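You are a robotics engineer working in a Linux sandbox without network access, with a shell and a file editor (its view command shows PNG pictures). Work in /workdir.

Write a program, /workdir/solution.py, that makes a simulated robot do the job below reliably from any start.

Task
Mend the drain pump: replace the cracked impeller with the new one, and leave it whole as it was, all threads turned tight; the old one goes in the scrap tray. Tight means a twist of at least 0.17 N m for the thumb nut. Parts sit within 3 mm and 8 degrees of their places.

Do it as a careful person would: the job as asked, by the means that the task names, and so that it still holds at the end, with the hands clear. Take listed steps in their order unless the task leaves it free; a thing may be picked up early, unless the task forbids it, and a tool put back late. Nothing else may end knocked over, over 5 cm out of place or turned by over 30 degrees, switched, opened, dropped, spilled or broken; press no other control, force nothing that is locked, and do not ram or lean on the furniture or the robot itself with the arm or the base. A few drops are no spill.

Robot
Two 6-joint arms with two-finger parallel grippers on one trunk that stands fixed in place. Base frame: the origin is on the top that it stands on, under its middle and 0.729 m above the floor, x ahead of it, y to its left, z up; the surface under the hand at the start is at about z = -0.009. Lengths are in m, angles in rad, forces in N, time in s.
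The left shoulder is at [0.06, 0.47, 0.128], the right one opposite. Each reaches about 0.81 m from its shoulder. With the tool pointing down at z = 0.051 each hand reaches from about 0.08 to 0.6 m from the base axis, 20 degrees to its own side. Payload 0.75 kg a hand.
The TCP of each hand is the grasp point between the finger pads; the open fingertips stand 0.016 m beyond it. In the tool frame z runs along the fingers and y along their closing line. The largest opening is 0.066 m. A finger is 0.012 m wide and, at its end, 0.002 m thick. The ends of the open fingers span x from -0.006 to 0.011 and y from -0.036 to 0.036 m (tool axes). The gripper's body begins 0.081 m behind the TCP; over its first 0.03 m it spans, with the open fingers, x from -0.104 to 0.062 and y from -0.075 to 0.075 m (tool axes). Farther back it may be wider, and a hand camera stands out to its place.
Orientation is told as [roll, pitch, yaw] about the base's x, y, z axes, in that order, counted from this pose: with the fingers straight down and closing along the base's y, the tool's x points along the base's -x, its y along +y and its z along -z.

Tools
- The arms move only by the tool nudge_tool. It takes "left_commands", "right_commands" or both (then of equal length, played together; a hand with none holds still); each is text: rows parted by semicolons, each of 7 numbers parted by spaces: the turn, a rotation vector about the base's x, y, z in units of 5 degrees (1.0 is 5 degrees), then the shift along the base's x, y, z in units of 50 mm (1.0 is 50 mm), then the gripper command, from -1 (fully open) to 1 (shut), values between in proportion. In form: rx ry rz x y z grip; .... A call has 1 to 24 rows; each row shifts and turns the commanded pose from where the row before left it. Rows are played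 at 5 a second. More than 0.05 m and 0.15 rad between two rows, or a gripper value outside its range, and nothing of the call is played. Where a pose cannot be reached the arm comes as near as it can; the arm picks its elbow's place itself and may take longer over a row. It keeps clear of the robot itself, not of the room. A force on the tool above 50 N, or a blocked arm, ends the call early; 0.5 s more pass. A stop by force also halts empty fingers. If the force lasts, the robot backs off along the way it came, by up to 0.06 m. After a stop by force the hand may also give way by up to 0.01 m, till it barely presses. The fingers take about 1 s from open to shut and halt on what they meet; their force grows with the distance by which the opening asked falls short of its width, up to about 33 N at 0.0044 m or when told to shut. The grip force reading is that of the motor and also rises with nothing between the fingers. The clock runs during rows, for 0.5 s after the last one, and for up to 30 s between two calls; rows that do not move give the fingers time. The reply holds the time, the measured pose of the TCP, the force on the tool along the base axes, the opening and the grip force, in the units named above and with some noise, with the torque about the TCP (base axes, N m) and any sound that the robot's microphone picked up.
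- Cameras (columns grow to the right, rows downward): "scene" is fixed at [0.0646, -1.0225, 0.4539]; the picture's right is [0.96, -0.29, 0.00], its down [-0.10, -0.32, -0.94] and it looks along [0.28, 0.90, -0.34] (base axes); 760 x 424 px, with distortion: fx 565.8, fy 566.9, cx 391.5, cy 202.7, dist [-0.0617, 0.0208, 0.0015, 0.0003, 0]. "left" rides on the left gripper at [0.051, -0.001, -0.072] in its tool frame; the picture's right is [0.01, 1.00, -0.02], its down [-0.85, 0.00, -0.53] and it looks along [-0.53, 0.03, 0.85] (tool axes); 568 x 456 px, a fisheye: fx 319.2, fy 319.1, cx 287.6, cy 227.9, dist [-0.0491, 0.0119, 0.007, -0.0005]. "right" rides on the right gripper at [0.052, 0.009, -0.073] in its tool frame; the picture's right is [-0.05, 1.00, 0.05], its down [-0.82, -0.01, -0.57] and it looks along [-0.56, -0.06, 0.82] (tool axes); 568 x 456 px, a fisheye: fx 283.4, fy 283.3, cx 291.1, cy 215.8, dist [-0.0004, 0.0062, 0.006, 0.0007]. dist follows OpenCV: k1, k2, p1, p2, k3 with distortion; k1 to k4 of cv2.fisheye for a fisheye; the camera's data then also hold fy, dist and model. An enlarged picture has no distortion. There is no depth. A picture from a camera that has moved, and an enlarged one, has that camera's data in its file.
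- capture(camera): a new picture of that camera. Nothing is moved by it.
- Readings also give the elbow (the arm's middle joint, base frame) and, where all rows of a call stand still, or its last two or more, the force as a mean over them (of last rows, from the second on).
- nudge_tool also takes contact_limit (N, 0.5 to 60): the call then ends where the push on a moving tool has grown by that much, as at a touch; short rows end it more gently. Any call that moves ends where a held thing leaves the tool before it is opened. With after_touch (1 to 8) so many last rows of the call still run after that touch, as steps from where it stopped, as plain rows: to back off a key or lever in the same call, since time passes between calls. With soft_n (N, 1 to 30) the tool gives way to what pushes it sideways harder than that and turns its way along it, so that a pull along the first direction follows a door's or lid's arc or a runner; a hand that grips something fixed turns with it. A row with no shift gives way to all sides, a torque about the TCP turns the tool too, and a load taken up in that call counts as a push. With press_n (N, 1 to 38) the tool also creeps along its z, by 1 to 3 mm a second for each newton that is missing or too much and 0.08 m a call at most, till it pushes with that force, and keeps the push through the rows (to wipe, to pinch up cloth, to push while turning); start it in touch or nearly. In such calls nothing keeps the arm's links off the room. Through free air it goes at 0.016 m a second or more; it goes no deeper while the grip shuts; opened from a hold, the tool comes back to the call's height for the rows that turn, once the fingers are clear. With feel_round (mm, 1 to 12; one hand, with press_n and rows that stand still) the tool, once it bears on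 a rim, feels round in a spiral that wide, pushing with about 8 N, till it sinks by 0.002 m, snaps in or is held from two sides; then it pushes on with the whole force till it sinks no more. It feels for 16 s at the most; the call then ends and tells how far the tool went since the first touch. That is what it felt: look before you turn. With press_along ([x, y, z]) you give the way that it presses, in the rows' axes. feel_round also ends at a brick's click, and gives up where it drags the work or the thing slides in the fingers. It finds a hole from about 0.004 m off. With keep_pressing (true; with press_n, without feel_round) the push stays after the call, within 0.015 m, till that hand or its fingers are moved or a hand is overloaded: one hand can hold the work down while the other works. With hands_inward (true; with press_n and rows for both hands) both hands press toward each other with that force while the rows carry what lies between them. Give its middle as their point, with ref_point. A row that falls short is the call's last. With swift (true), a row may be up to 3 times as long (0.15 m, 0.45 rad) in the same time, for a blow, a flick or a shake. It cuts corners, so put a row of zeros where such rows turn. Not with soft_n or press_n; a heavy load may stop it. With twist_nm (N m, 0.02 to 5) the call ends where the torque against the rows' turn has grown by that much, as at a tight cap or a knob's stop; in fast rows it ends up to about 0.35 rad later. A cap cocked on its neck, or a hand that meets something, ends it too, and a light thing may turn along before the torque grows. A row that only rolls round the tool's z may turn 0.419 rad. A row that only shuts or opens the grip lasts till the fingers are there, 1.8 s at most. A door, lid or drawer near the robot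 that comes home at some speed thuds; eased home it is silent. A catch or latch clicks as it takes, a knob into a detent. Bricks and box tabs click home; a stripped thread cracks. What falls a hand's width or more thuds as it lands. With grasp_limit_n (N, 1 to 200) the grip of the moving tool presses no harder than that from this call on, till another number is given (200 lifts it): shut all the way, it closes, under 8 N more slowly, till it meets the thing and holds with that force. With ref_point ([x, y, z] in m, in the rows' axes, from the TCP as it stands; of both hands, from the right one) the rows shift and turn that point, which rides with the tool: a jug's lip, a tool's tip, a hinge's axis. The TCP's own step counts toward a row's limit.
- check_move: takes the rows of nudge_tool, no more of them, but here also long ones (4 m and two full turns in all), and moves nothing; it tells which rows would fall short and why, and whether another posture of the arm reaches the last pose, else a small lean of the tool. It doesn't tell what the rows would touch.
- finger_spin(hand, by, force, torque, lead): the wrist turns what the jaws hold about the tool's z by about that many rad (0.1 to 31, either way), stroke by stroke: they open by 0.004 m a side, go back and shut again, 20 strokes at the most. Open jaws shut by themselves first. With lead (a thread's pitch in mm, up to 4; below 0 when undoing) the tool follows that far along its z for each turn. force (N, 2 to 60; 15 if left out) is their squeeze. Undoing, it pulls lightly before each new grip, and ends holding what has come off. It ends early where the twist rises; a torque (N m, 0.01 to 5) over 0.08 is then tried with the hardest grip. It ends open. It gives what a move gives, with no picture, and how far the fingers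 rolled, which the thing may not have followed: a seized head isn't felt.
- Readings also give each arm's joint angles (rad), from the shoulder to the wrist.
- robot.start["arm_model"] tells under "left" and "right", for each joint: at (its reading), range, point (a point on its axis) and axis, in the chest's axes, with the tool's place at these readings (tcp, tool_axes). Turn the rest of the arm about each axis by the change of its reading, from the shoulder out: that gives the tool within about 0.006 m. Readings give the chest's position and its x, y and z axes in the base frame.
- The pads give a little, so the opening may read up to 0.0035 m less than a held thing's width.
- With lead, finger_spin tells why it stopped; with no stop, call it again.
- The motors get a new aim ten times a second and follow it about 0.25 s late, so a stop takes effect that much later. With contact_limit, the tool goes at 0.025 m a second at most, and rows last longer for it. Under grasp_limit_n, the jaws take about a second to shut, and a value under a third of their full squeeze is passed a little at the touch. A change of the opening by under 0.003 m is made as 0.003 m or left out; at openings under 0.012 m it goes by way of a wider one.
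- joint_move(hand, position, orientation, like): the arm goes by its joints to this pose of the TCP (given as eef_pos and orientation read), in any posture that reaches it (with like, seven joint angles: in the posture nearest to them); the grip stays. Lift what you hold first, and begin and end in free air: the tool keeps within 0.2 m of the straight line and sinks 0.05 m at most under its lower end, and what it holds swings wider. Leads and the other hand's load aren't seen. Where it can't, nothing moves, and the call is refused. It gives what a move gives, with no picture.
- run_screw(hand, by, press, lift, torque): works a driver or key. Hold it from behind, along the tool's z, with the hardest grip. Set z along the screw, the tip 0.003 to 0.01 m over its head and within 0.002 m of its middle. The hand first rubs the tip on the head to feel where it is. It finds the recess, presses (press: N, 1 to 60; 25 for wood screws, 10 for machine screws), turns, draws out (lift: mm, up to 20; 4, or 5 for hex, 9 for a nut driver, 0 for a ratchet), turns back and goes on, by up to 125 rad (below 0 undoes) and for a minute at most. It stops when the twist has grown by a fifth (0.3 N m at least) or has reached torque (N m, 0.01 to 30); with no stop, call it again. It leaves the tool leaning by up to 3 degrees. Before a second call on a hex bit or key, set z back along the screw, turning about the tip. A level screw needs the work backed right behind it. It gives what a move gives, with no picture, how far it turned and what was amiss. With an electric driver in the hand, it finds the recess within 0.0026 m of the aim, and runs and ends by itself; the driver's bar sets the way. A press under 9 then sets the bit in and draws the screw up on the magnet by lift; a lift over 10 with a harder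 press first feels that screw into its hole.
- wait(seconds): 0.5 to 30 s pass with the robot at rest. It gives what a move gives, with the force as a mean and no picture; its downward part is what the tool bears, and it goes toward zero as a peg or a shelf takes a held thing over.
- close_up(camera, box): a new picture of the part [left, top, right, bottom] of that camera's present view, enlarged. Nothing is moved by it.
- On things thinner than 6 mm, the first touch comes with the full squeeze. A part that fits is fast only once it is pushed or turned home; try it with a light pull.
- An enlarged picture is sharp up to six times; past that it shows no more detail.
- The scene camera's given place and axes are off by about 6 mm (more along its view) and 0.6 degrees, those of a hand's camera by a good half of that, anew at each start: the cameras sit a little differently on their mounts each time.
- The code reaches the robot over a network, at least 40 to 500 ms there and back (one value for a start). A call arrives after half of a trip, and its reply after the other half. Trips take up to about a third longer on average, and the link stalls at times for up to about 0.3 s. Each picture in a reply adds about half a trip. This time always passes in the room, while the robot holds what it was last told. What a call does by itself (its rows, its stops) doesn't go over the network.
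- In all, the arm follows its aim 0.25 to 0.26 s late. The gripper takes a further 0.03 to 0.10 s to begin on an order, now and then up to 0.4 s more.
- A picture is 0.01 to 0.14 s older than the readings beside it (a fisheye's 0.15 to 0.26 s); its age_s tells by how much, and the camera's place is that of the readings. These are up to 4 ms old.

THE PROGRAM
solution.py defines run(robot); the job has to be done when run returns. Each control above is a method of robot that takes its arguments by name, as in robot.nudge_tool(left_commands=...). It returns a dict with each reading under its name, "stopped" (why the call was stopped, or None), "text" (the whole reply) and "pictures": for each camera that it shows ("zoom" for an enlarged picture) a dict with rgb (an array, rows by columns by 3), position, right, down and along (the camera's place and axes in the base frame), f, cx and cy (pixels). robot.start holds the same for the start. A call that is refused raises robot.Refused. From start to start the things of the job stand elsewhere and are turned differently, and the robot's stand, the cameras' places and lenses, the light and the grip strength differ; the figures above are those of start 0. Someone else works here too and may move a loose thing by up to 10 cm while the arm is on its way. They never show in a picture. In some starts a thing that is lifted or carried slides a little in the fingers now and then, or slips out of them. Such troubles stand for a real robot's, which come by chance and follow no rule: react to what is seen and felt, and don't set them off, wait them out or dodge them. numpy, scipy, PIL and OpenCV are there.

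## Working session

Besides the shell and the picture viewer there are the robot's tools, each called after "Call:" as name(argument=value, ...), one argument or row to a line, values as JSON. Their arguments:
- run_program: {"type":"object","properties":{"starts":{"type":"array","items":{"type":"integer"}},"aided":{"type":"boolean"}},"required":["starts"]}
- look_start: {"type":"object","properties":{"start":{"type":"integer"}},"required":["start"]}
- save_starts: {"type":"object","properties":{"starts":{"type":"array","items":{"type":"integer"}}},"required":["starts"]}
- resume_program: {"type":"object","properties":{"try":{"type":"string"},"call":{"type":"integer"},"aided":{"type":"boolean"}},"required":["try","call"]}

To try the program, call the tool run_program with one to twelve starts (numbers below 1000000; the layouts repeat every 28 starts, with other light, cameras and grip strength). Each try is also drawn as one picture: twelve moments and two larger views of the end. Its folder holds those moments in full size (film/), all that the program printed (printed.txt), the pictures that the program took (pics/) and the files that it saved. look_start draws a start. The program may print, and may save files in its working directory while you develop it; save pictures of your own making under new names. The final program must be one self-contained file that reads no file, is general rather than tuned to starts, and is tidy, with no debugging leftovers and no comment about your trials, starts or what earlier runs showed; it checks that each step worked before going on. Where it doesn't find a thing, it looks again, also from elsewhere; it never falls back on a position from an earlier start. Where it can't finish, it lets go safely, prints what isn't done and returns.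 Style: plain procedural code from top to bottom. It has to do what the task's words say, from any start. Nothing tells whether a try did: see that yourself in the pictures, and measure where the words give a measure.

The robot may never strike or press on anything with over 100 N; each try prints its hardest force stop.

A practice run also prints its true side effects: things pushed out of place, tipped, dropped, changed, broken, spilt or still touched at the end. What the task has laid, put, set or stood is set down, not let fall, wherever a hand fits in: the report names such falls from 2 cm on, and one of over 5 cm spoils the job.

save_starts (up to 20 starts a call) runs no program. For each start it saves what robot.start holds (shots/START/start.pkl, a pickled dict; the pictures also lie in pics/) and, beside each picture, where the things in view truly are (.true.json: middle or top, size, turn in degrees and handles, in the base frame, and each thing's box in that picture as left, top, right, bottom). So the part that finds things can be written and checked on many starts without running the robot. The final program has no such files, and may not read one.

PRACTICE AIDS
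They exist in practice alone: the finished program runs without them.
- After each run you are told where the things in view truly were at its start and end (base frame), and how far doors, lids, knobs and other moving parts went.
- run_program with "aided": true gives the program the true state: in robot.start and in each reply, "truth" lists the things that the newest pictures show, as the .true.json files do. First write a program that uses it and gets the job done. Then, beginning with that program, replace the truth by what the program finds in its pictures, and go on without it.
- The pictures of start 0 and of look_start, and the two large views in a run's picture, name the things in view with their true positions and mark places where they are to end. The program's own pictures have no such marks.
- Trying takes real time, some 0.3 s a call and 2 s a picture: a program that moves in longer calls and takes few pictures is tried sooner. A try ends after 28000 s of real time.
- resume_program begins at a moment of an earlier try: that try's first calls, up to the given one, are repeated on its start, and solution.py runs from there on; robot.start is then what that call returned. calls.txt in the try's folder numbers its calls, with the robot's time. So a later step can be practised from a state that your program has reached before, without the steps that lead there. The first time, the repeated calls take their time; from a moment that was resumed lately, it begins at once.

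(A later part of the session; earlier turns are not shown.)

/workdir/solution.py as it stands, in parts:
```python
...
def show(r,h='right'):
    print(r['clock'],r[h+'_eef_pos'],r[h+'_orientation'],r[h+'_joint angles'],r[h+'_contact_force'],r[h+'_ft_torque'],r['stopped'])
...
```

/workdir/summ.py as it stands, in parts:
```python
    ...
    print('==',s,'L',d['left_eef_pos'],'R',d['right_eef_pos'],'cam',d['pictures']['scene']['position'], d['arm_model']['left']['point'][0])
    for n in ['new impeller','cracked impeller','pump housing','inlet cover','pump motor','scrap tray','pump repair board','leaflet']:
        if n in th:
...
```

View /workdir/v/a.jpg

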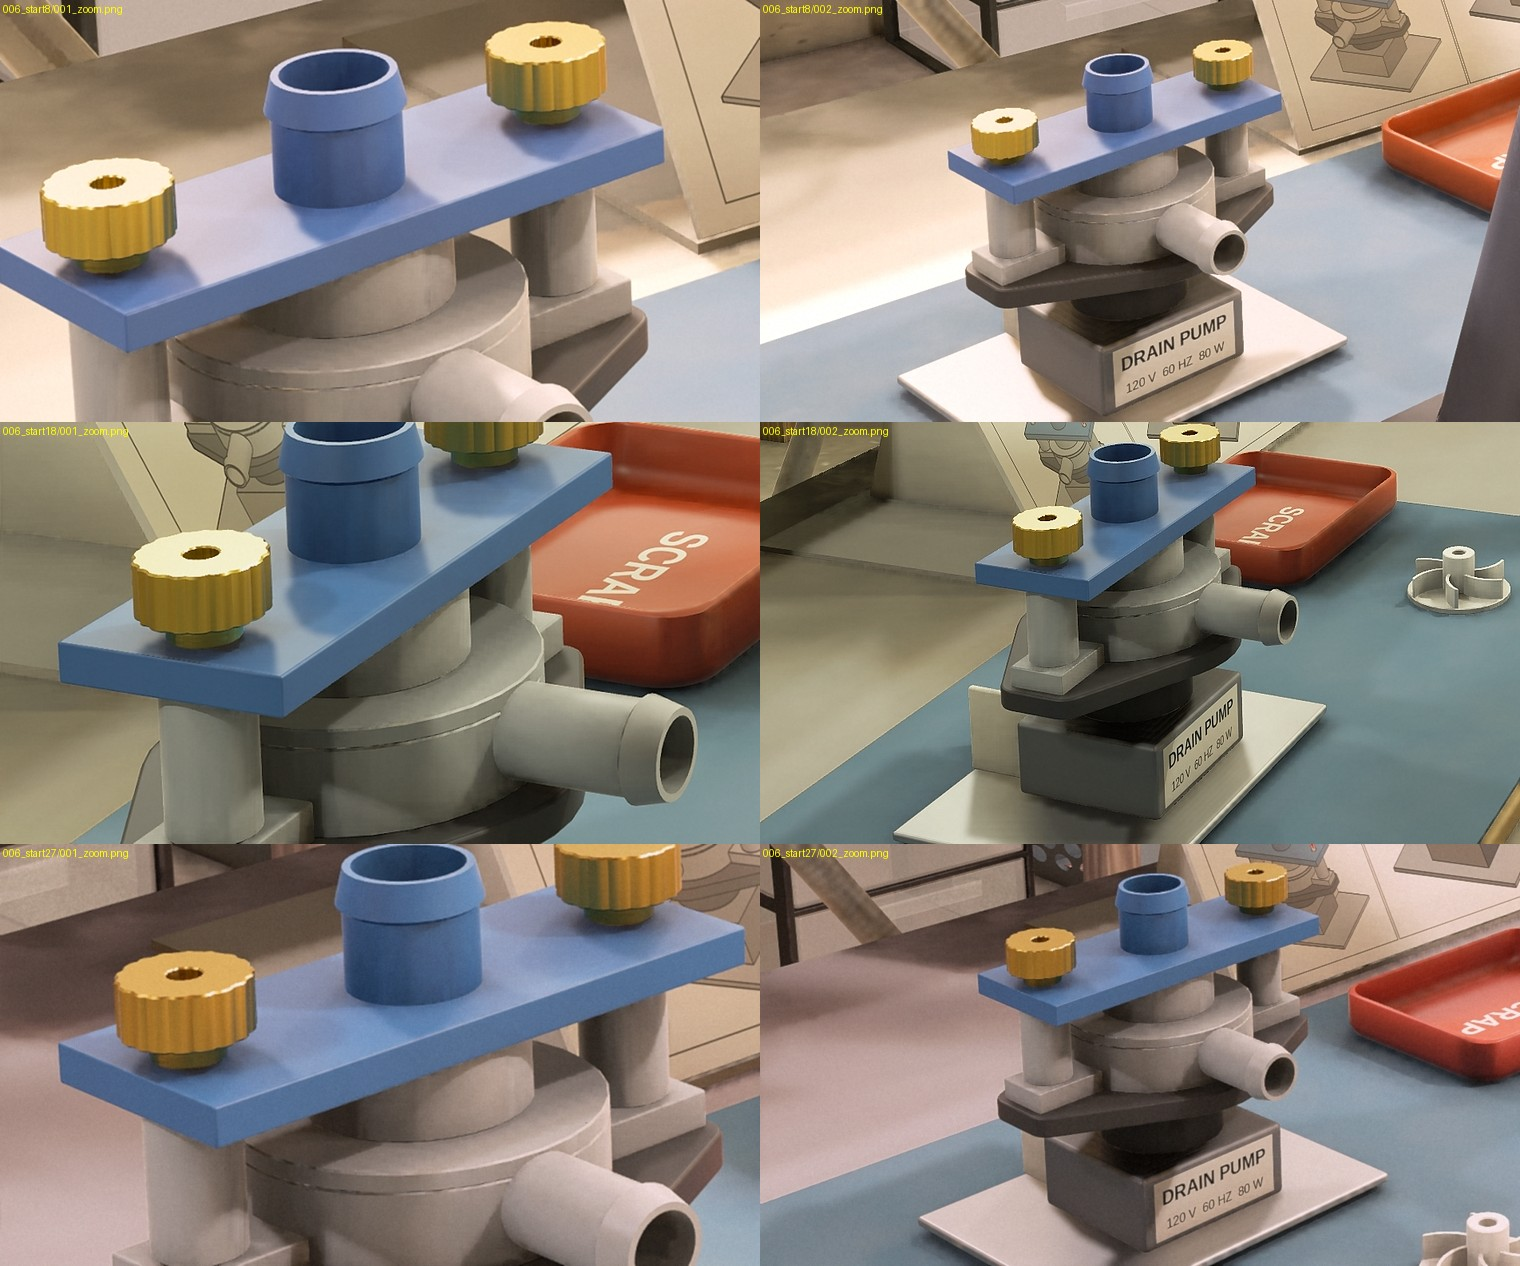

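```bash
cd /workdir; cat > fr.py <<'E'
import pickle,numpy as np,sys
from scipy.spatial.transform import Rotation as Rot
import cv2
np.set_printoptions(precision=4,suppress=True,linewidth=200)
D=np.diag([-1,1,-1.]);J=[0,1,3,4,5,6]
def fk(m,q):
    R=np.array(m['tool_axes']).T;p=np.array(m['tcp'])
    for k in range(5,-1,-1):
        j=J[k];a=np.array(m['axis'][j]);a/=np.linalg.norm(a);c=np.array(m['point'][j])
        Q=Rot.from_rotvec(a*(q[k]-m['at'][j])).as_matrix()
        p=c+Q@(p-c);R=Q@R
    return p+[0,0,.128],R
def ik(m,p,R,q):
    q=q.copy()
    for it in range(8):
        p0,R0=fk(m,q);Jm=np.zeros((6,6))
        for k in range(6):
            qq=q.copy();qq[k]+=1e-5;p1,R1=fk(m,qq);Jm[:,k]=np.r_[p1-p0,Rot.from_matrix(R1@R0.T).as_rotvec()]/1e-5
        q+=np.linalg.solve(Jm,np.r_[p-p0,Rot.from_matrix(R@R0.T).as_rotvec()])
    return q
W=np.full((4*250,6*280,3),255,np.uint8)
for si,s in enumerate((3,8,18,27)):
    am,log=pickle.load(open(f'runs/006_start{s}/log.pkl','rb'));m=am['right']
    Q=[];E=[];Er=[];Qr=[]
    for pos,o,r in log:
        q=np.array(r['right_joint angles'])[J]
        p,R=fk(m,q);Rm=Rot.from_euler('xyz',r['right_orientation']).as_matrix()@D
        Er.append(np.r_[(p-r['right_eef_pos']),Rot.from_matrix(R@Rm.T).as_rotvec()])
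        qm=ik(m,np.array(r['right_eef_pos']),Rm,q)
        qc=ik(m,np.array(pos),Rot.from_euler('xyz',o).as_matrix()@D,q)
        Q.append(qm);E.append(qc-qm);Qr.append(q)
    Q=np.array(Q);E=np.array(E);Er=np.array(Er)
    print(s,'fk err',Er.mean(0),Er.std(0),'q-qm',(np.array(Qr)-Q).std(0))
    dQ=np.diff(Q,axis=0)[9:];E=E[10:]
    for k in range(6):
        x0,y0=k*280+140,si*250+125
        cv2.rectangle(W,(x0-138,y0-123),(x0+138,y0+123),(0,0,0));cv2.line(W,(x0,y0-120),(x0,y0+120),(150,150,150))
        for g in range(-4,5):cv2.line(W,(x0-135,y0+g*25),(x0+135,y0+g*25),(100,100,100) if g==0 else (220,220,220))
        for i in range(len(dQ)):
            cv2.circle(W,(int(x0+np.clip(dQ[i,k]*2500,-130,130)),int(y0-E[i,k]*5000)),2,(0,0,255) if i%2==0 and i<39 else (255,0,0),-1)
cv2.imwrite('v/a.png',W)
E
python3 fr.py
```

```text
3 fk err [ 0.      0.0001  0.0001  0.0002 -0.      0.    ] [0.0003 0.0002 0.0003 0.0011 0.0008 0.001 ] q-qm [0.0007 0.0008 0.001  0.0007 0.0009 0.001 ]
8 fk err [ 0.      0.     -0.0001 -0.      0.0001  0.0001] [0.0003 0.0002 0.0003 0.0011 0.0008 0.0008] q-qm [0.0006 0.0008 0.0013 0.0008 0.0011 0.0008]
18 fk err [ 0.      0.      0.0001  0.0001 -0.0001 -0.0002] [0.0003 0.0002 0.0003 0.001  0.0008 0.0011] q-qm [0.0007 0.0008 0.0013 0.0007 0.0012 0.0011]
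27 fk err [ 0.0001  0.     -0.     -0.0001 -0.0001  0.0002] [0.0002 0.0002 0.0004 0.0012 0.0009 0.0009] q-qm [0.0006 0.0011 0.0016 0.0008 0.0013 0.0009]
```

View /workdir/v/a.png

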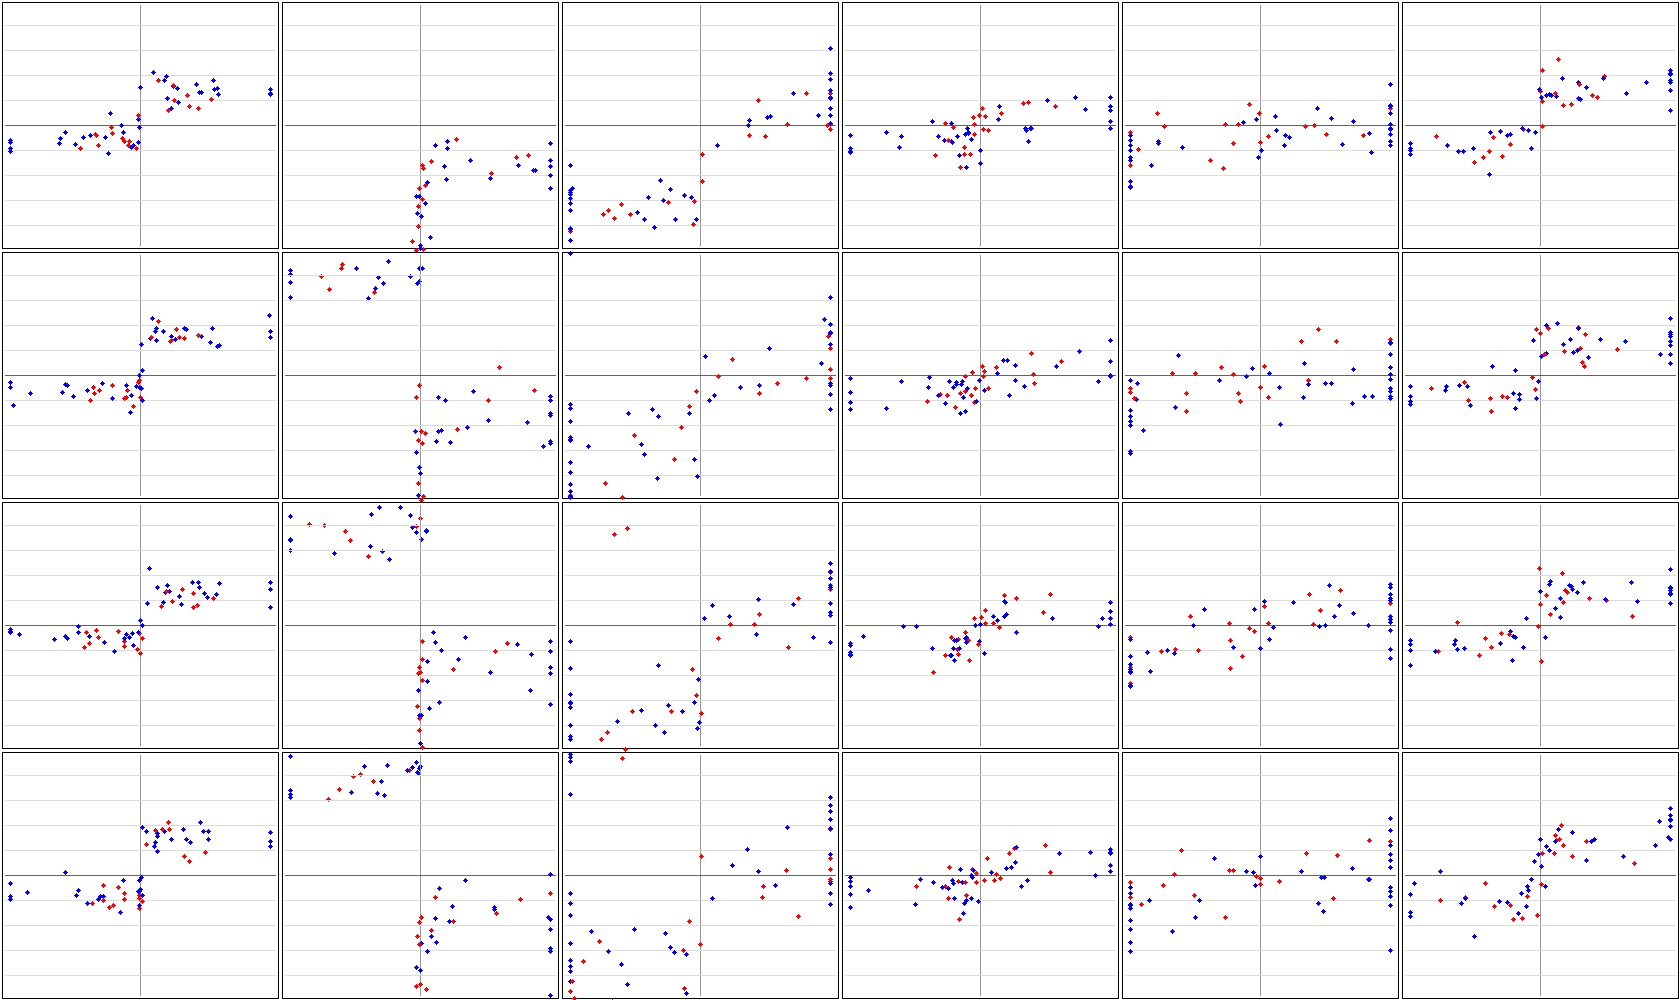

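```bash
cd /workdir; cat > t.py <<'E'
import json,pickle,numpy as np,cv2,glob
from scipy.spatial.transform import Rotation as Rot
D=np.diag([-1,1,-1.])
out=[]
for s in (3,8,18,27):
    d=pickle.load(open(f'shots/{s}/start.pkl','rb'));p=d['pictures']['right']
    R=Rot.from_euler('xyz',d['right_orientation']).as_matrix()@D
    c=R.T@(p['position']-d['right_eef_pos']);Rc=R.T@np.c_[p['right'],p['down'],p['along']]
    f=sorted(glob.glob(f'runs/006_start{s}/pics/*zoom.png'))[-2]
    z=json.load(open(f[:-3]+'json'));im=cv2.imread(f);print(im.shape,z['f'],z['cx'],z['cy'])
    im=cv2.resize(im,None,fx=1.5,fy=1.5,interpolation=cv2.INTER_CUBIC)
    im=(255*(im/255.)**.6).astype(np.uint8)
    for y in(-.033,.033):
        for x in(-.006,0,.006,.011):
            for zz in (.016,0):
                P=Rc.T@(np.array([x,y,zz])-c);u=(z['f']*P[:2]/P[2]+[z['cx'],z['cy']])*1.5
                cv2.circle(im,(int(u[0]),int(u[1])),2,(0,0,255) if zz else (0,255,0),-1)
    out.append(im[-520:])
cv2.imwrite('v/a.jpg',np.vstack([np.hstack(out[:2]),np.hstack(out[2:])]))
E
python3 t.py
```

```text
(568, 568, 3) 391.2 303.2 432.6
(568, 568, 3) 371.7 285.8 419.3
(568, 568, 3) 387.4 320.1 430.8
(568, 568, 3) 379.3 306.0 437.0
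```

View /workdir/v/a.jpg

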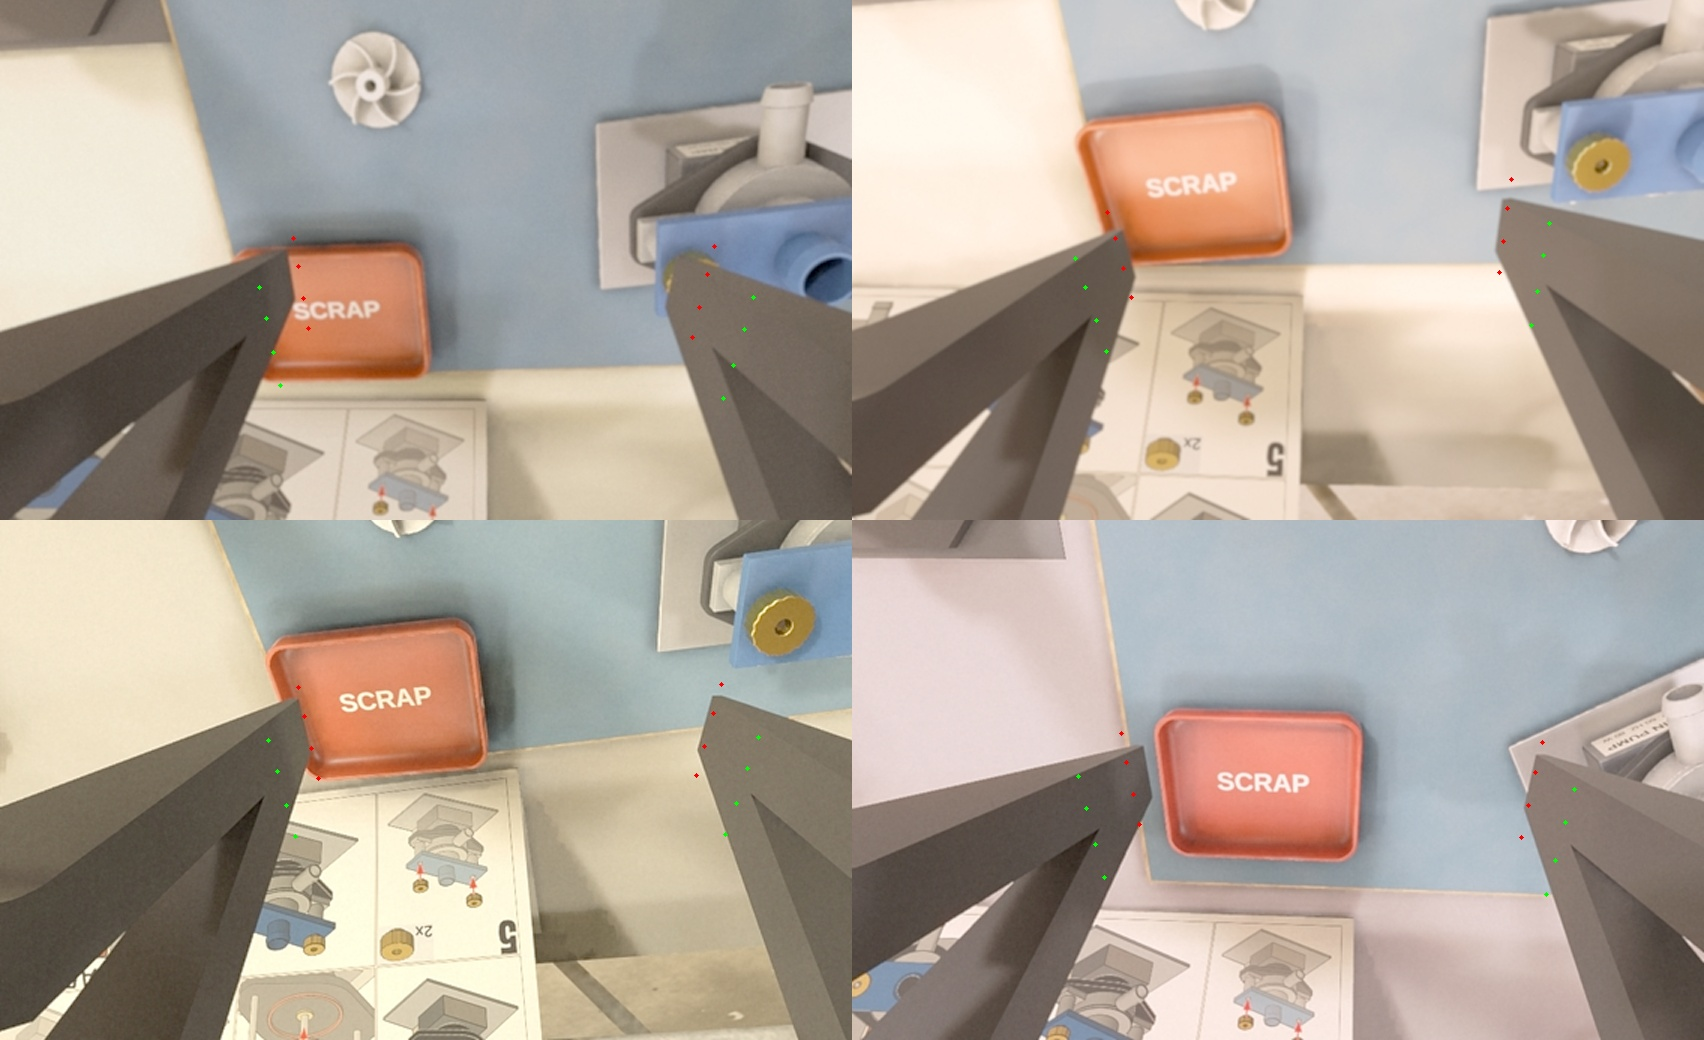

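```bash
mkdir -p /workdir/src; cd /workdir; cat > src/a_geom.py <<'E'
import cv2
import numpy as np
from numpy.lib.stride_tricks import sliding_window_view
from scipy.spatial import ConvexHull

MM = 0.001
DEG = np.pi / 180
UP = np.array([0.0, 0.0, 1.0])
FINGERS_DOWN = np.diag([-1.0, 1.0, -1.0])


# ---------------------------------------------------------------- poses

def rot(vector):
    return cv2.Rodrigues(np.asarray(vector, float))[0]


def rotvec(R):
    v = np.array([R[2, 1] - R[1, 2], R[0, 2] - R[2, 0], R[1, 0] - R[0, 1]]) / 2
    sine, cosine = np.linalg.norm(v), (np.trace(R) - 1) / 2
    if cosine < -0.9:
        return cv2.Rodrigues(np.ascontiguousarray(R))[0].ravel()
    return v * (np.arctan2(sine, cosine) / sine if sine > 1e-12 else 1.0)


def pose(position=(0, 0, 0), R=None):
    T = np.eye(4)
    T[:3, 3] = position
    if R is not None:
        T[:3, :3] = R
    return T


def level(position, yaw):
    return pose(position, rot(UP * yaw))


def inv(T):
    return pose(-T[:3, :3].T @ T[:3, 3], T[:3, :3].T)


def apply(T, points):
    return np.asarray(points, float) @ T[:3, :3].T + T[:3, 3]


def shifted(T, by):
    return pose(T[:3, 3] + by, T[:3, :3])


def plus(T, step):
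    """T after a shift step[:3] and a turn step[3:] about its own origin."""
    return pose(T[:3, 3] + step[:3], rot(step[3:]) @ T[:3, :3])


def minus(A, B):
    """The step that takes B to A."""
    return np.r_[A[:3, 3] - B[:3, 3], rotvec(A[:3, :3] @ B[:3, :3].T)]


def unit(v):
    return v / np.maximum(np.linalg.norm(v, axis=-1, keepdims=True), 1e-12)


def size(v):
    return float(np.linalg.norm(v))


def wrap(angle, period=2 * np.pi):
    return (angle + period / 2) % period - period / 2


def yaw_of(T):
    return float(np.arctan2(-T[0, 1], T[1, 1]))


def tilt_of(T):
    return float(np.arccos(np.clip(T[2, 2], -1, 1)))


def swing(a, b):
    """The smallest rotation that takes direction a to direction b."""
    axis = np.cross(a, b)
    return rot(unit(axis) * np.arctan2(size(axis), np.dot(a, b)))


# ---------------------------------------------------------------- shapes (given in mm)

def path(points, spacing=1.5):
    """Evenly spaced rows of [point, direction] along a polyline."""
    points = np.asarray(points, float)
    steps = np.diff(points, axis=0)
    ends = np.r_[0, np.cumsum(np.linalg.norm(steps, axis=1))]
    count = max(2, int(round(ends[-1] / spacing)))
    at = (np.arange(count) + 0.5) * ends[-1] / count
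    k = np.searchsorted(ends, at) - 1
    along = unit(steps[k])
    return np.c_[points[k] + along * (at - ends[k])[:, None], along]


def ring(radius, z, y=0.0, count=None):
    count = count or int(np.clip(4 * radius, 28, 120))
    a = np.arange(count) * 2 * np.pi / count
    return np.c_[radius * np.cos(a), y + radius * np.sin(a), np.full(count, z), -np.sin(a), np.cos(a), 0 * a]


def piece(edges=(), corners=None, sides=()):
    """Sharp edges, the corners of a convex body that hides what is behind it, and round sides."""
    return {"edges": list(edges), "bodies": [] if corners is None else [np.asarray(corners, float)],
            "sides": list(sides)}


def cylinder(radius, z0, z1, y=0.0, hole=0.0, top_radius=None, foot=True, top=True):
    upper = top_radius or radius
    edges = [ring(upper, z1, y)] * top + [ring(radius, z0, y)] * foot + [ring(hole, z1, y)] * (hole > 0)
    corners = np.r_[ring(radius, z0, y, 24), ring(upper, z1, y, 24)][:, :3]
    return piece(edges, corners, [np.array([0, y, z0, radius, 0, y, z1, upper])])


def prism(outline, z0, z1, spacing=2.0, foot=True):
    outline = np.asarray(outline, float)
    low, high = (np.c_[outline, np.full(len(outline), z)] for z in (z0, z1))
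    edges = [path(np.r_[face, face[:1]], spacing) for face in [high] + [low] * foot]
    if len(outline) == 4:
        edges += [path([a, b], spacing) for a, b in zip(low, high)]
    return piece(edges, np.r_[low, high])


def block(x0, x1, y0, y1, z0, z1, spacing=2.0, foot=True):
    return prism([(x0, y0), (x1, y0), (x1, y1), (x0, y1)], z0, z1, spacing, foot)


def round_outline(circles):
    """The outline of a band stretched round circles (x, y, radius)."""
    points = np.vstack([ring(r, 0, y, 72)[:, :2] + (x, 0) for x, y, r in circles])
    return points[ConvexHull(points).vertices]


def placed(pieces, T):
    R = T[:3, :3]
    return [{"edges": [np.c_[apply(T, e[:, :3]), e[:, 3:] @ R.T] for e in p["edges"]],
             "bodies": [apply(T, b) for b in p["bodies"]],
             "sides": [np.r_[apply(T, s[:3]), s[3], apply(T, s[4:7]), s[7]] for s in p["sides"]]} for p in pieces]


def shape(pieces, scale=1.0):
    """Pieces joined into one model, in metres."""
    k = scale * MM
    bodies = [b * k for p in pieces for b in p["bodies"]]
    faces = [np.unique(ConvexHull(b).equations.round(7), axis=0) for b in bodies]
    edges = [e for p in pieces for e in p["edges"]] + [np.zeros((0, 6))]
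    return {"edges": np.vstack(edges) * [k, k, k, 1, 1, 1], "sides": [s * k for p in pieces for s in p["sides"]],
            "faces": np.vstack(faces + [np.zeros((0, 4))]), "first": np.cumsum([0] + [len(f) for f in faces])[:-1]}


def hidden(model, points, eye, margin=-0.15 * MM):
    """Which points the model's bodies hide from the eye (all in the model's frame)."""
    if not len(model["faces"]) or not len(points):
        return np.zeros(len(points), bool)
    normals, offsets = model["faces"][:, :3], model["faces"][:, 3] - margin
    at_point = (points @ normals.T + offsets).astype(np.float32)
    change = (normals @ eye + offsets).astype(np.float32) - at_point
    change[change == 0] = 1e-12
    crossing = -at_point / change
    enter = np.maximum.reduceat(np.where(change < 0, crossing, 0), model["first"], axis=1)
    leave = np.minimum.reduceat(np.where(change > 0, crossing, 1), model["first"], axis=1)
    return (np.maximum(enter, 0) < np.minimum(leave, 1)).any(axis=1)


def outlines(model, eye):
    """The model's sharp edges and the outlines of its round sides, as seen from the eye."""
    rows = [model["edges"]]
    for side in model["sides"]:
        a, b = side[:3], side[4:7]
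        axis = unit(b - a)
        height = (eye - a) @ axis
        out = eye - a - height * axis
        cosine = (side[3] + (side[7] - side[3]) * height / size(b - a)) / max(size(out), 1e-9)
        if abs(cosine) < 0.9:
            for sign in (-1, 1):
                way = cosine * unit(out) + sign * np.sqrt(1 - cosine ** 2) * np.cross(axis, unit(out))
                rows.append(path([a + way * side[3], b + way * side[7]], 2 * MM))
    return np.vstack(rows)

E
cat > src/c_vision.py <<'E'

# ---------------------------------------------------------------- fitting a model's edges to a picture

def pixels(picture, points):
    """Where points of the camera's frame fall in a picture."""
    if picture.get("model") == "fisheye":
        off_axis = np.maximum(np.hypot(points[:, 0], points[:, 1]), 1e-9)
        angle = np.minimum(np.arctan2(off_axis, points[:, 2]), 1.4)
        bent = angle * np.polyval(np.r_[picture["dist"][::-1], 1], angle ** 2)
        flat = points[:, :2] * (bent / off_axis)[:, None]
    else:
        flat = points[:, :2] / np.maximum(points[:, 2:], 1e-3)
    return flat * (picture["f"], picture.get("fy", picture["f"])) + (picture["cx"] - 0.5, picture["cy"] - 0.5)


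def sample(image, uv):
    uv = np.asarray(uv, np.float32)
    grid = uv if uv.ndim == 3 else uv[None]
    got = cv2.remap(image, grid[..., 0], grid[..., 1], cv2.INTER_LINEAR)
    return got if uv.ndim == 3 else got[0]


def prepared(picture):
    """A picture with its colour gradients, in units of a clear edge."""
    image = cv2.GaussianBlur(np.sqrt(picture["rgb"].astype(np.float32) + 8), (0, 0), 1.0)
    gx, gy = cv2.Scharr(image, -1, 1, 0) / 32, cv2.Scharr(image, -1, 0, 1) / 32
    grain = np.median(np.sqrt((gx ** 2 + gy ** 2).sum(axis=2)))
    clear = np.float32(0.05 + 3 * grain)
    return dict(picture, gx=gx / clear, gy=gy / clear, maps={})


def visible(picture, model, T, blockers=(), most=900):
    """Edge points of a model at pose T (camera frame) that the picture should show."""
    rows = outlines(model, inv(T)[:3, 3])
    rows = rows[::max(1, len(rows) // (2 * most))]
    points = apply(T, rows[:, :3])
    uv = pixels(picture, points)
    keep = (points[:, 2] > 0.02) & (uv > 4).all(axis=1) & (uv < np.array(picture["rgb"].shape[1::-1]) - 5).all(axis=1)
    keep &= np.linalg.norm(np.cross(unit(points), rows[:, 3:] @ T[:3, :3].T), axis=1) > 0.25
    keep[keep] = ~hidden(model, rows[keep, :3], inv(T)[:3, 3])
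    for other, at in blockers:
        back = inv(at)
        keep[keep] = ~hidden(other, apply(back, points[keep]), back[:3, 3], 0.7 * MM)
    return rows[keep]


def projected(picture, rows, T):
    points = apply(T, rows[:, :3])
    uv = pixels(picture, points)
    along = unit(pixels(picture, points + rows[:, 3:] @ T[:3, :3].T * 1e-4) - uv)
    return points, uv, np.c_[-along[:, 1], along[:, 0]]


def edges_across(picture, uv, normals, reach):
    """For each point: the offsets along its normal at which like-directed edges lie, and their strengths."""
    steps = np.arange(-reach - 1, reach + 2, dtype=float)
    grid = uv[:, None] + normals[:, None] * steps[None, :, None]
    gx, gy = sample(picture["gx"], grid), sample(picture["gy"], grid)
    nx, ny = normals[:, None, :1], normals[:, None, 1:]
    across = np.linalg.norm(gx * nx + gy * ny, axis=2)
    askew = np.linalg.norm(gx * ny - gy * nx, axis=2)[:, 1:-1]
    before, here, after = across[:, :-2], across[:, 1:-1], across[:, 2:]
    peak = (here > before) & (here >= after)
    offsets = steps[1:-1] + peak * 0.5 * (after - before) / np.maximum(2 * here - before - after, 1e-6)
    return offsets, peak * np.clip(here - 1.5 * askew - 0.15, 0, 3)


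def fit(picture, model, T, blockers=(), slack=(5 * MM, 5 * DEG), reach=8):
    """Refines the pose T of a model. Gives the pose, the share of its edges found, and the fit's information."""
    first = T
    prior = np.diag(np.repeat(1 / np.square(slack), 3))
    result = {"pose": T, "score": 0.0, "count": 0, "info": np.zeros((6, 6))}
    for widths in ([0.6 * reach, 0.45 * reach, 0.3 * reach], [0.25 * reach + 0.5, 1.8, 1.3], [1.0, 0.8, 0.8]):
        rows = visible(picture, model, T, blockers)
        if len(rows) < 25:
            return result
        points, uv, normals = projected(picture, rows, T)
        moves = [np.eye(3)[k] + 0 * points for k in range(3)] + [np.cross(np.eye(3)[k], points - T[:3, 3]) for k in range(3)]
        J = np.stack([((pixels(picture, points + 1e-5 * m) - uv) * normals).sum(axis=1) / 1e-5 for m in moves], axis=1)
        offsets, strengths = edges_across(picture, uv, normals, int(2 * widths[0]) + 2)
        step = np.zeros(6)
        for width in np.repeat(widths, 2):
            likely = strengths * np.exp(-0.5 * ((offsets - (J @ step)[:, None]) / width) ** 2)
            best = likely.argmax(axis=1)[:, None]
            weight = np.take_along_axis(likely, best, 1)[:, 0]
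            weight = weight / np.maximum(np.take_along_axis(strengths, best, 1)[:, 0], 1)
            weighted = J.T * weight / (2 * width) ** 2
            info = weighted @ J
            step = np.linalg.solve(info + prior, weighted @ np.take_along_axis(offsets, best, 1)[:, 0] - prior @ minus(T, first))
        T = plus(T, step)
    near = np.abs(offsets - (J @ step)[:, None]) < 1.3
    found = np.minimum(2 * (strengths * near).max(axis=1), 1)
    return {"pose": T, "score": float(found.mean()), "count": len(rows), "info": info}


def edge_maps(picture, cell):
    """For eight directions: how near each cell of the picture lies to an edge of that direction."""
    if cell not in picture["maps"]:
        gx, gy = picture["gx"], picture["gy"]
        xx, xy, yy = (gx * gx).sum(axis=2), (gx * gy).sum(axis=2), (gy * gy).sum(axis=2)
        maps = []
        for angle in np.arange(8) * np.pi / 8:
            c, s = np.float32(np.cos(angle)), np.float32(np.sin(angle))
            across = np.maximum(c * c * xx + 2 * c * s * xy + s * s * yy, 0)
            strength = np.sqrt(across) - 1.8 * np.sqrt(np.maximum(xx + yy - across, 0))
            strength = cv2.dilate(np.clip(2 * strength - 0.9, 0, 1), np.ones((cell | 1, cell | 1), np.uint8))
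            strength = cv2.GaussianBlur(strength, (0, 0), 0.6 * cell)[::cell, ::cell]
            maps.append(strength - 0.7 * cv2.blur(strength, (13, 13)))
        picture["maps"][cell] = np.array(maps)
    return picture["maps"][cell]


def search(picture, model, guesses, up, span, blockers=(), slack=(5 * MM, 5 * DEG), keep=3, cell=3):
    """Slides each guessed pose by up to span across the direction up, and fits the best matches."""
    found = []
    for T in guesses:
        rows = visible(picture, model, T, blockers, most=200)
        if len(rows) < 25:
            continue
        points, uv, normals = projected(picture, rows, T)
        middle = points.mean(axis=0)
        ways = swing(UP, up if up[2] > 0 else -up)[:, :2].T
        per_metre = (pixels(picture, middle + ways * 1e-4) - pixels(picture, middle[None])) / 1e-4
        half = int(np.clip(span * np.linalg.norm(per_metre, axis=1).max() / cell, 1, 45))
        maps = np.pad(edge_maps(picture, cell), ((0, 0), (half, half + 1), (half, half + 1)))
        direction = np.round(np.arctan2(normals[:, 1], normals[:, 0]) * 8 / np.pi).astype(int) % 8
        u, v = np.round(uv / cell).astype(int).T
        scores = sliding_window_view(maps, (2 * half + 1,) * 2, axis=(1, 2))[direction, v, u].sum(axis=0) / (len(rows) + 20)
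        row, column = np.unravel_index(scores.argmax(), scores.shape)
        slide = np.linalg.solve(per_metre.T, (np.array([column, row]) - half) * cell) @ ways
        found.append((scores.max(), shifted(T, slide)))
    found.sort(key=lambda f: -f[0])
    fits = [fit(picture, model, T, blockers, slack, reach=2 * cell + 1) for _, T in found[:keep]]
    return sorted(fits, key=lambda f: -f["score"] * f["count"] / (f["count"] + 20))

E
cat > devmodels.py <<'E'
P=dict(cw=24,cl=64,ct=8,sr=12,sb=13,sz=25,st=32,stop=11.7,sh=10.3,
 nc=6.5,nz=5,nr=12.3,nt=16,nh=3.3,
 hr=35,hz=24,hc=20,hh=12,ht=38,pr=9,ph=3.6,fw=12,f0=34,f1=64,fz=8,oz=12,orr=9,ob=10,o0=33,o1=63,o2=70,ot=8.5,oh=7,
 bx0=-50,bx1=60,by=75,bz=3,kx0=-28,kx1=28,ky=31,kz=33,mr=22,gz0=60,gz=68,gr=44,ex=9,ey=62,er=6,ur=3,uz=126)
def models(P):
    p=type('p',(),P)
    COVER=[block(-p.cw,p.cw,-p.cl,p.cl,0,p.ct),cylinder(p.sr,p.ct,p.sz,top=False),cylinder(p.sb,p.sz,p.st,hole=p.sh,top_radius=p.stop)]
    NUT=[cylinder(p.nc,0,p.nz,top=False),cylinder(p.nr,p.nz,p.nt,hole=p.nh)]
    HOUSING=[cylinder(p.hr,0,p.hz),cylinder(p.hc,p.hz,p.ht,hole=p.hh)]+placed([cylinder(p.orr,p.o0,p.o1,top=False,foot=False),cylinder(p.ob,p.o1,p.o2,hole=p.oh,top_radius=p.ot)],pose((0,0,p.oz),rot((0,-np.pi/2,0))))
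    for s in(-1,1): HOUSING+=[block(-p.fw,p.fw,s*p.f0,s*p.f1,0,p.fz),cylinder(p.pr,p.fz,p.ht,s*52,hole=p.ph)]
    MOTOR=[block(p.bx0,p.bx1,-p.by,p.by,0,p.bz,3,foot=False),block(p.kx0,p.kx1,-p.ky,p.ky,p.bz,p.kz,4),cylinder(p.mr,p.kz,p.gz0,top=False,foot=False),
      prism(round_outline([(0,0,p.gr)]+[(a*p.ex,b*p.ey,p.er) for a in(-1,1) for b in(-1,1)]),p.gz0,p.gz),piece(corners=block(28,57,-30,30,3,36)['bodies'][0])]
    PUMP=MOTOR+placed(HOUSING,pose((0,0,p.gz)))+placed(COVER,pose((0,0,p.gz+p.ht)))
    for s in(-1,1): PUMP+=placed(NUT,pose((0,s*52,p.gz+p.ht+p.ct)))
    return dict(cover=COVER,nut=NUT,housing=HOUSING,motor=MOTOR,pump=PUMP)
E
cat > dev.py <<'E'
import json,pickle,glob,sys,time,os
exec(open('/workdir/src/a_geom.py').read());exec(open('/workdir/src/c_vision.py').read())
from scipy.spatial.transform import Rotation as Rot
np.set_printoptions(precision=4,suppress=True,linewidth=200)
def load(f):
    p=json.load(open(f[:-3]+'json'));p={k:(np.array(v) if isinstance(v,list) else v) for k,v in p.items()}
    p['rgb']=cv2.imread(f)[:,:,::-1].copy();return prepared(p)
def campose(p):
    u,_,vt=np.linalg.svd(np.c_[p['right'],p['down'],p['along']]);return pose(p['position'],u@vt)
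def truth(s):
    th={}
    for c in ['scene','left','right']:
        for t in json.load(open(f'/workdir/shots/{s}/pics/000_{c}.true.json'))['things']: th[t['name']]=t
    return th
def true_pump(s):
    t=truth(s);sc=(t['pump motor']['size'][0]+t['pump motor']['size'][1]+t['pump motor']['size'][2]+t['inlet cover']['size'][0]+t['pump housing']['size'][1])/.620
    c=t['inlet cover']['centre'];return level([c[0],c[1],c[2]-.122*sc],(t['inlet cover']['yaw']+90)*DEG),sc
def draw(p,model,T,blockers=(),im=None,k=1):
    if im is None: im=cv2.resize(p['rgb'][:,:,::-1],None,fx=k,fy=k,interpolation=cv2.INTER_CUBIC)
    rows=visible(p,model,T,blockers)
    if len(rows)==0: return im
    pts,uv,n=projected(p,rows,T);o,st=edges_across(p,uv,n,3);ok=(st*(abs(o)<1.3)).max(1)>.25
    for (u,v),g in zip(uv,ok): cv2.circle(im,(int(((u+.5)*k-.5)*16),int(((v+.5)*k-.5)*16)),12,(0,255,0) if g else (0,0,255),-1,cv2.LINE_AA,4)
    return im
def tile(ims,cols,out='/workdir/v/a.jpg'):
    h=max(i.shape[0] for i in ims);w=max(i.shape[1] for i in ims)
    W=np.zeros((h*((len(ims)+cols-1)//cols),w*cols,3),np.uint8)
    for k,i in enumerate(ims): W[k//cols*h:k//cols*h+i.shape[0],k%cols*w:k%cols*w+i.shape[1]]=i
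    cv2.imwrite(out,W,[cv2.IMWRITE_JPEG_QUALITY,92])
def bundle(build,P,free,views,widths=(5,4,3,2,1.5,1,1,.8),psig=1.5):
    """views: dicts with pic,T,name,scale,blockers"""
    from scipy.spatial import cKDTree
    for w in widths:
        H=np.eye(len(free))/psig**2;b=np.zeros(len(free));keep=[]
        M0=build(P);M1=[build(dict(P,**{k:P[k]+.002})) for k in free]
        cache={}
        for v in views:
            key=(v['name'],v['scale'])
            if key not in cache: cache[key]=(shape(M0[v['name']],v['scale']),[shape([dict(q,bodies=[]) for q in m[v['name']]],v['scale']) for m in M1])
            m0,m1=cache[key];p=v['pic'];T=v['T'];eye=inv(T)[:3,3]
            rows=visible(p,m0,T,v.get('blockers',()),most=5000)
            if len(rows)<20: continue
            pts,uv,n=projected(p,rows,T)
            moves=[np.eye(3)[k]+0*pts for k in range(3)]+[np.cross(np.eye(3)[k],pts-T[:3,3]) for k in range(3)]
            J=np.stack([((pixels(p,pts+1e-5*m)-uv)*n).sum(1)/1e-5 for m in moves],1)
            K=[]
            for m in m1:
                r=outlines(m,eye);d,i=cKDTree(r[:,:3]).query(rows[:,:3])
                K.append(np.where(d<2e-5,((pixels(p,apply(T,r[i,:3]))-uv)*n).sum(1)/.002,0))
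            K=np.array(K).T
            o,st=edges_across(p,uv,n,int(2*w)+2);l=st*np.exp(-.5*(o/w)**2);i=l.argmax(1);a=np.arange(len(i))
            wt=l[a,i]/np.maximum(st[a,i],1)/(2*w)**2;r=o[a,i]
            A=(J.T*wt)@J+np.diag([1e4]*3+[100]*3);B=(J.T*wt)@K;ga=(J.T*wt)@r
            H+=(K.T*wt)@K-B.T@np.linalg.solve(A,B);b+=(K.T*wt)@r-B.T@np.linalg.solve(A,ga);keep.append((v,A,B,ga))
        d=np.linalg.solve(H,b)
        for k,x in zip(free,d):P[k]+=x
        for v,A,B,ga in keep: v['T']=plus(v['T'],np.linalg.solve(A,ga-B@d))
    sd=np.sqrt(np.diag(np.linalg.inv(H)))
    print(' '.join('%s=%.2f(%.2f)'%(k,P[k],s) for k,s in zip(free,sd)))
E
cat > t.py <<'E'
exec(open('dev.py').read());exec(open('devmodels.py').read())
views=[]
for s in(3,8,18,27):
    W,sc=true_pump(s);m=shape(models(P)['pump'],sc)
    fs=sorted(glob.glob(f'runs/006_start{s}/pics/*zoom.png'))
    for f in [fs[0],fs[1],fs[3],fs[4]]:
        p=load(f);C=inv(campose(p));t0=time.time()
        r=search(p,m,[C@shifted(W,UP*dz)@level((0,0,0),a*DEG) for a in(-3,0,3) for dz in(-.008,0,.008)],C[:3,2],0.025,cell=4,slack=(.02,.1))[0]
        print(f,r['score'],r['count'],time.time()-t0,minus(inv(C)@r['pose'],W))
        views.append(dict(pic=p,T=r['pose'],name='pump',scale=sc))
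free=[k for k in P if k not in('hh','ph','ur','uz','o0','f0','cl','gz')]
bundle(models,P,free,views,widths=(6,5,4,4,3,3,2,2,1.5,1,1))
tile([draw(v['pic'],shape(models(P)['pump'],v['scale']),v['T']) for v in [views[i] for i in(4,5,8,9,6,7)]],2)
E
python3 t.py
```

```text
runs/006_start3/pics/001_zoom.png 0.559314684410215 967 0.25009822845458984 [ 0.0104 -0.0087 -0.0013  0.0016 -0.0066 -0.0032]
runs/006_start3/pics/002_zoom.png 0.6268382527265168 1371 0.2477409839630127 [ 0.0107 -0.0092 -0.0013  0.     -0.0079 -0.0032]
runs/006_start3/pics/007_zoom.png 0.7367409625042652 946 0.4818592071533203 [ 0.0162 -0.006  -0.008  -0.0239 -0.0529  0.0391]
runs/006_start3/pics/011_zoom.png 0.6505286185083221 899 0.2212214469909668 [ 0.0145 -0.0046 -0.0086 -0.0182 -0.0484  0.047 ]
runs/006_start8/pics/001_zoom.png 0.5282980022832017 942 0.3014986515045166 [ 0.0082  0.0051 -0.0082  0.0042  0.0018  0.0016]
runs/006_start8/pics/002_zoom.png 0.6225803679294585 1444 0.24705147743225098 [ 0.0082  0.0051 -0.0081  0.0035  0.0022  0.    ]
runs/006_start8/pics/008_zoom.png 0.7356570369402938 941 0.21753191947937012 [-0.0005  0.0026 -0.0045  0.0113  0.0067 -0.0169]
runs/006_start8/pics/011_zoom.png 0.655168523136747 920 0.2305612564086914 [-0.0007  0.0023 -0.0048  0.0141  0.0111 -0.0188]
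runs/006_start18/pics/001_zoom.png 0.5156956292788135 902 0.21967172622680664 [ 0.0039  0.0033  0.0071 -0.0048 -0.0018  0.0066]
runs/006_start18/pics/002_zoom.png 0.651115156715969 1345 0.24207472801208496 [ 0.0038  0.0034  0.0073 -0.0061 -0.0017  0.0076]
runs/006_start18/pics/007_zoom.png 0.7361988618167954 955 0.19273853302001953 [-0.005   0.0007 -0.0016  0.0011  0.0093  0.0296]
runs/006_start18/pics/010_zoom.png 0.6820540953810357 925 0.2176835536956787 [-0.0038 -0.0007 -0.003  -0.0045  0.011   0.03  ]
runs/006_start27/pics/001_zoom.png 0.4775056321072989 934 0.1900949478149414 [ 0.006  -0.0114 -0.0018 -0.0022 -0.0045 -0.0038]
runs/006_start27/pics/002_zoom.png 0.5990200109406161 1450 0.25088024139404297 [ 0.0068 -0.012  -0.0021 -0.0031 -0.0062 -0.0056]
runs/006_start27/pics/007_zoom.png 0.773255606333619 925 0.25931501388549805 [ 0.0184 -0.0072 -0.0076 -0.0319 -0.0531 -0.0328]
runs/006_start27/pics/011_zoom.png 0.6637976594678061 852 0.4113438129425049 [ 0.0155 -0.0064 -0.0072 -0.041  -0.0557 -0.0204]Traceback (most recent call last):
  File "/workdir/t.py", line 12, in <module>
    bundle(models,P,free,views,widths=(6,5,4,4,3,3,2,2,1.5,1,1))
    ~~~~~~^^^^^^^^^^^^^^^^^^^^^^^^^^^^^^^^^^^^^^^^^^^^^^^^^^^^^^
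  File "<string>", line 35, in bundle
  File "<string>", line 7, in models
  File "<string>", line 114, in cylinder
TypeError: can't multiply sequence by non-int of type 'numpy.bool'
```

View /workdir/v/a.jpg

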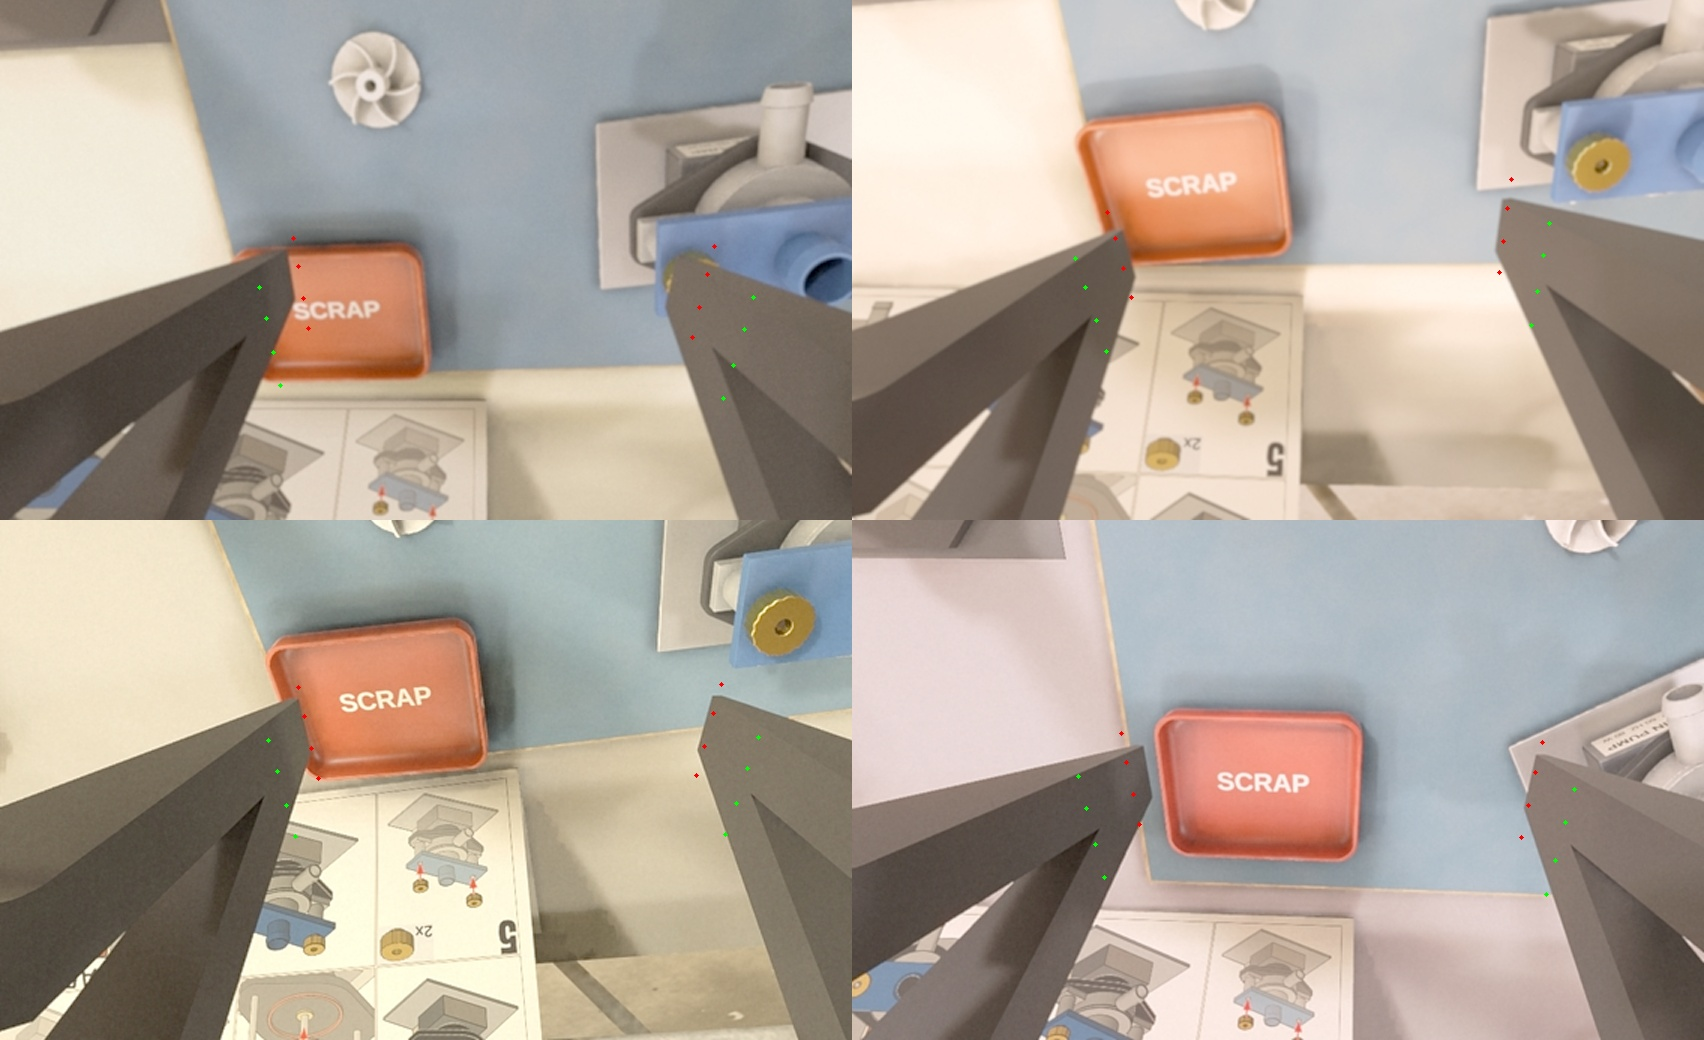

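```bash
cd /workdir; sed -i 's/\* (hole > 0)/* bool(hole)/' src/a_geom.py; sed -i 's/^        print(f,r.*$//' t.py; python3 t.py
```

```text
cw=23.99(0.03) ct=7.54(0.03) sr=12.83(0.04) sb=11.52(0.09) sz=23.84(0.07) st=31.87(0.04) stop=10.71(0.04) sh=10.71(0.04) nc=6.44(0.07) nz=5.54(0.04) nr=12.27(0.02) nt=16.07(0.03) nh=3.16(0.03) hr=36.63(0.03) hz=21.93(0.06) hc=21.64(0.07) ht=38.50(0.06) pr=8.97(0.03) fw=10.56(0.08) f1=64.07(0.10) fz=7.97(0.06) oz=11.79(0.07) orr=9.57(0.04) ob=10.80(0.06) o1=63.20(0.07) o2=70.27(0.06) ot=7.39(0.05) oh=7.39(0.05) bx0=-49.84(0.09) bx1=60.06(0.18) by=75.04(0.09) bz=6.06(0.11) kx0=-29.31(0.14) kx1=32.77(0.29) ky=31.16(0.18) kz=32.93(0.16) mr=23.50(0.18) gz0=60.49(0.07) gr=44.06(1.50) ex=8.61(0.46) ey=58.06(0.66) er=8.90(0.72)
```

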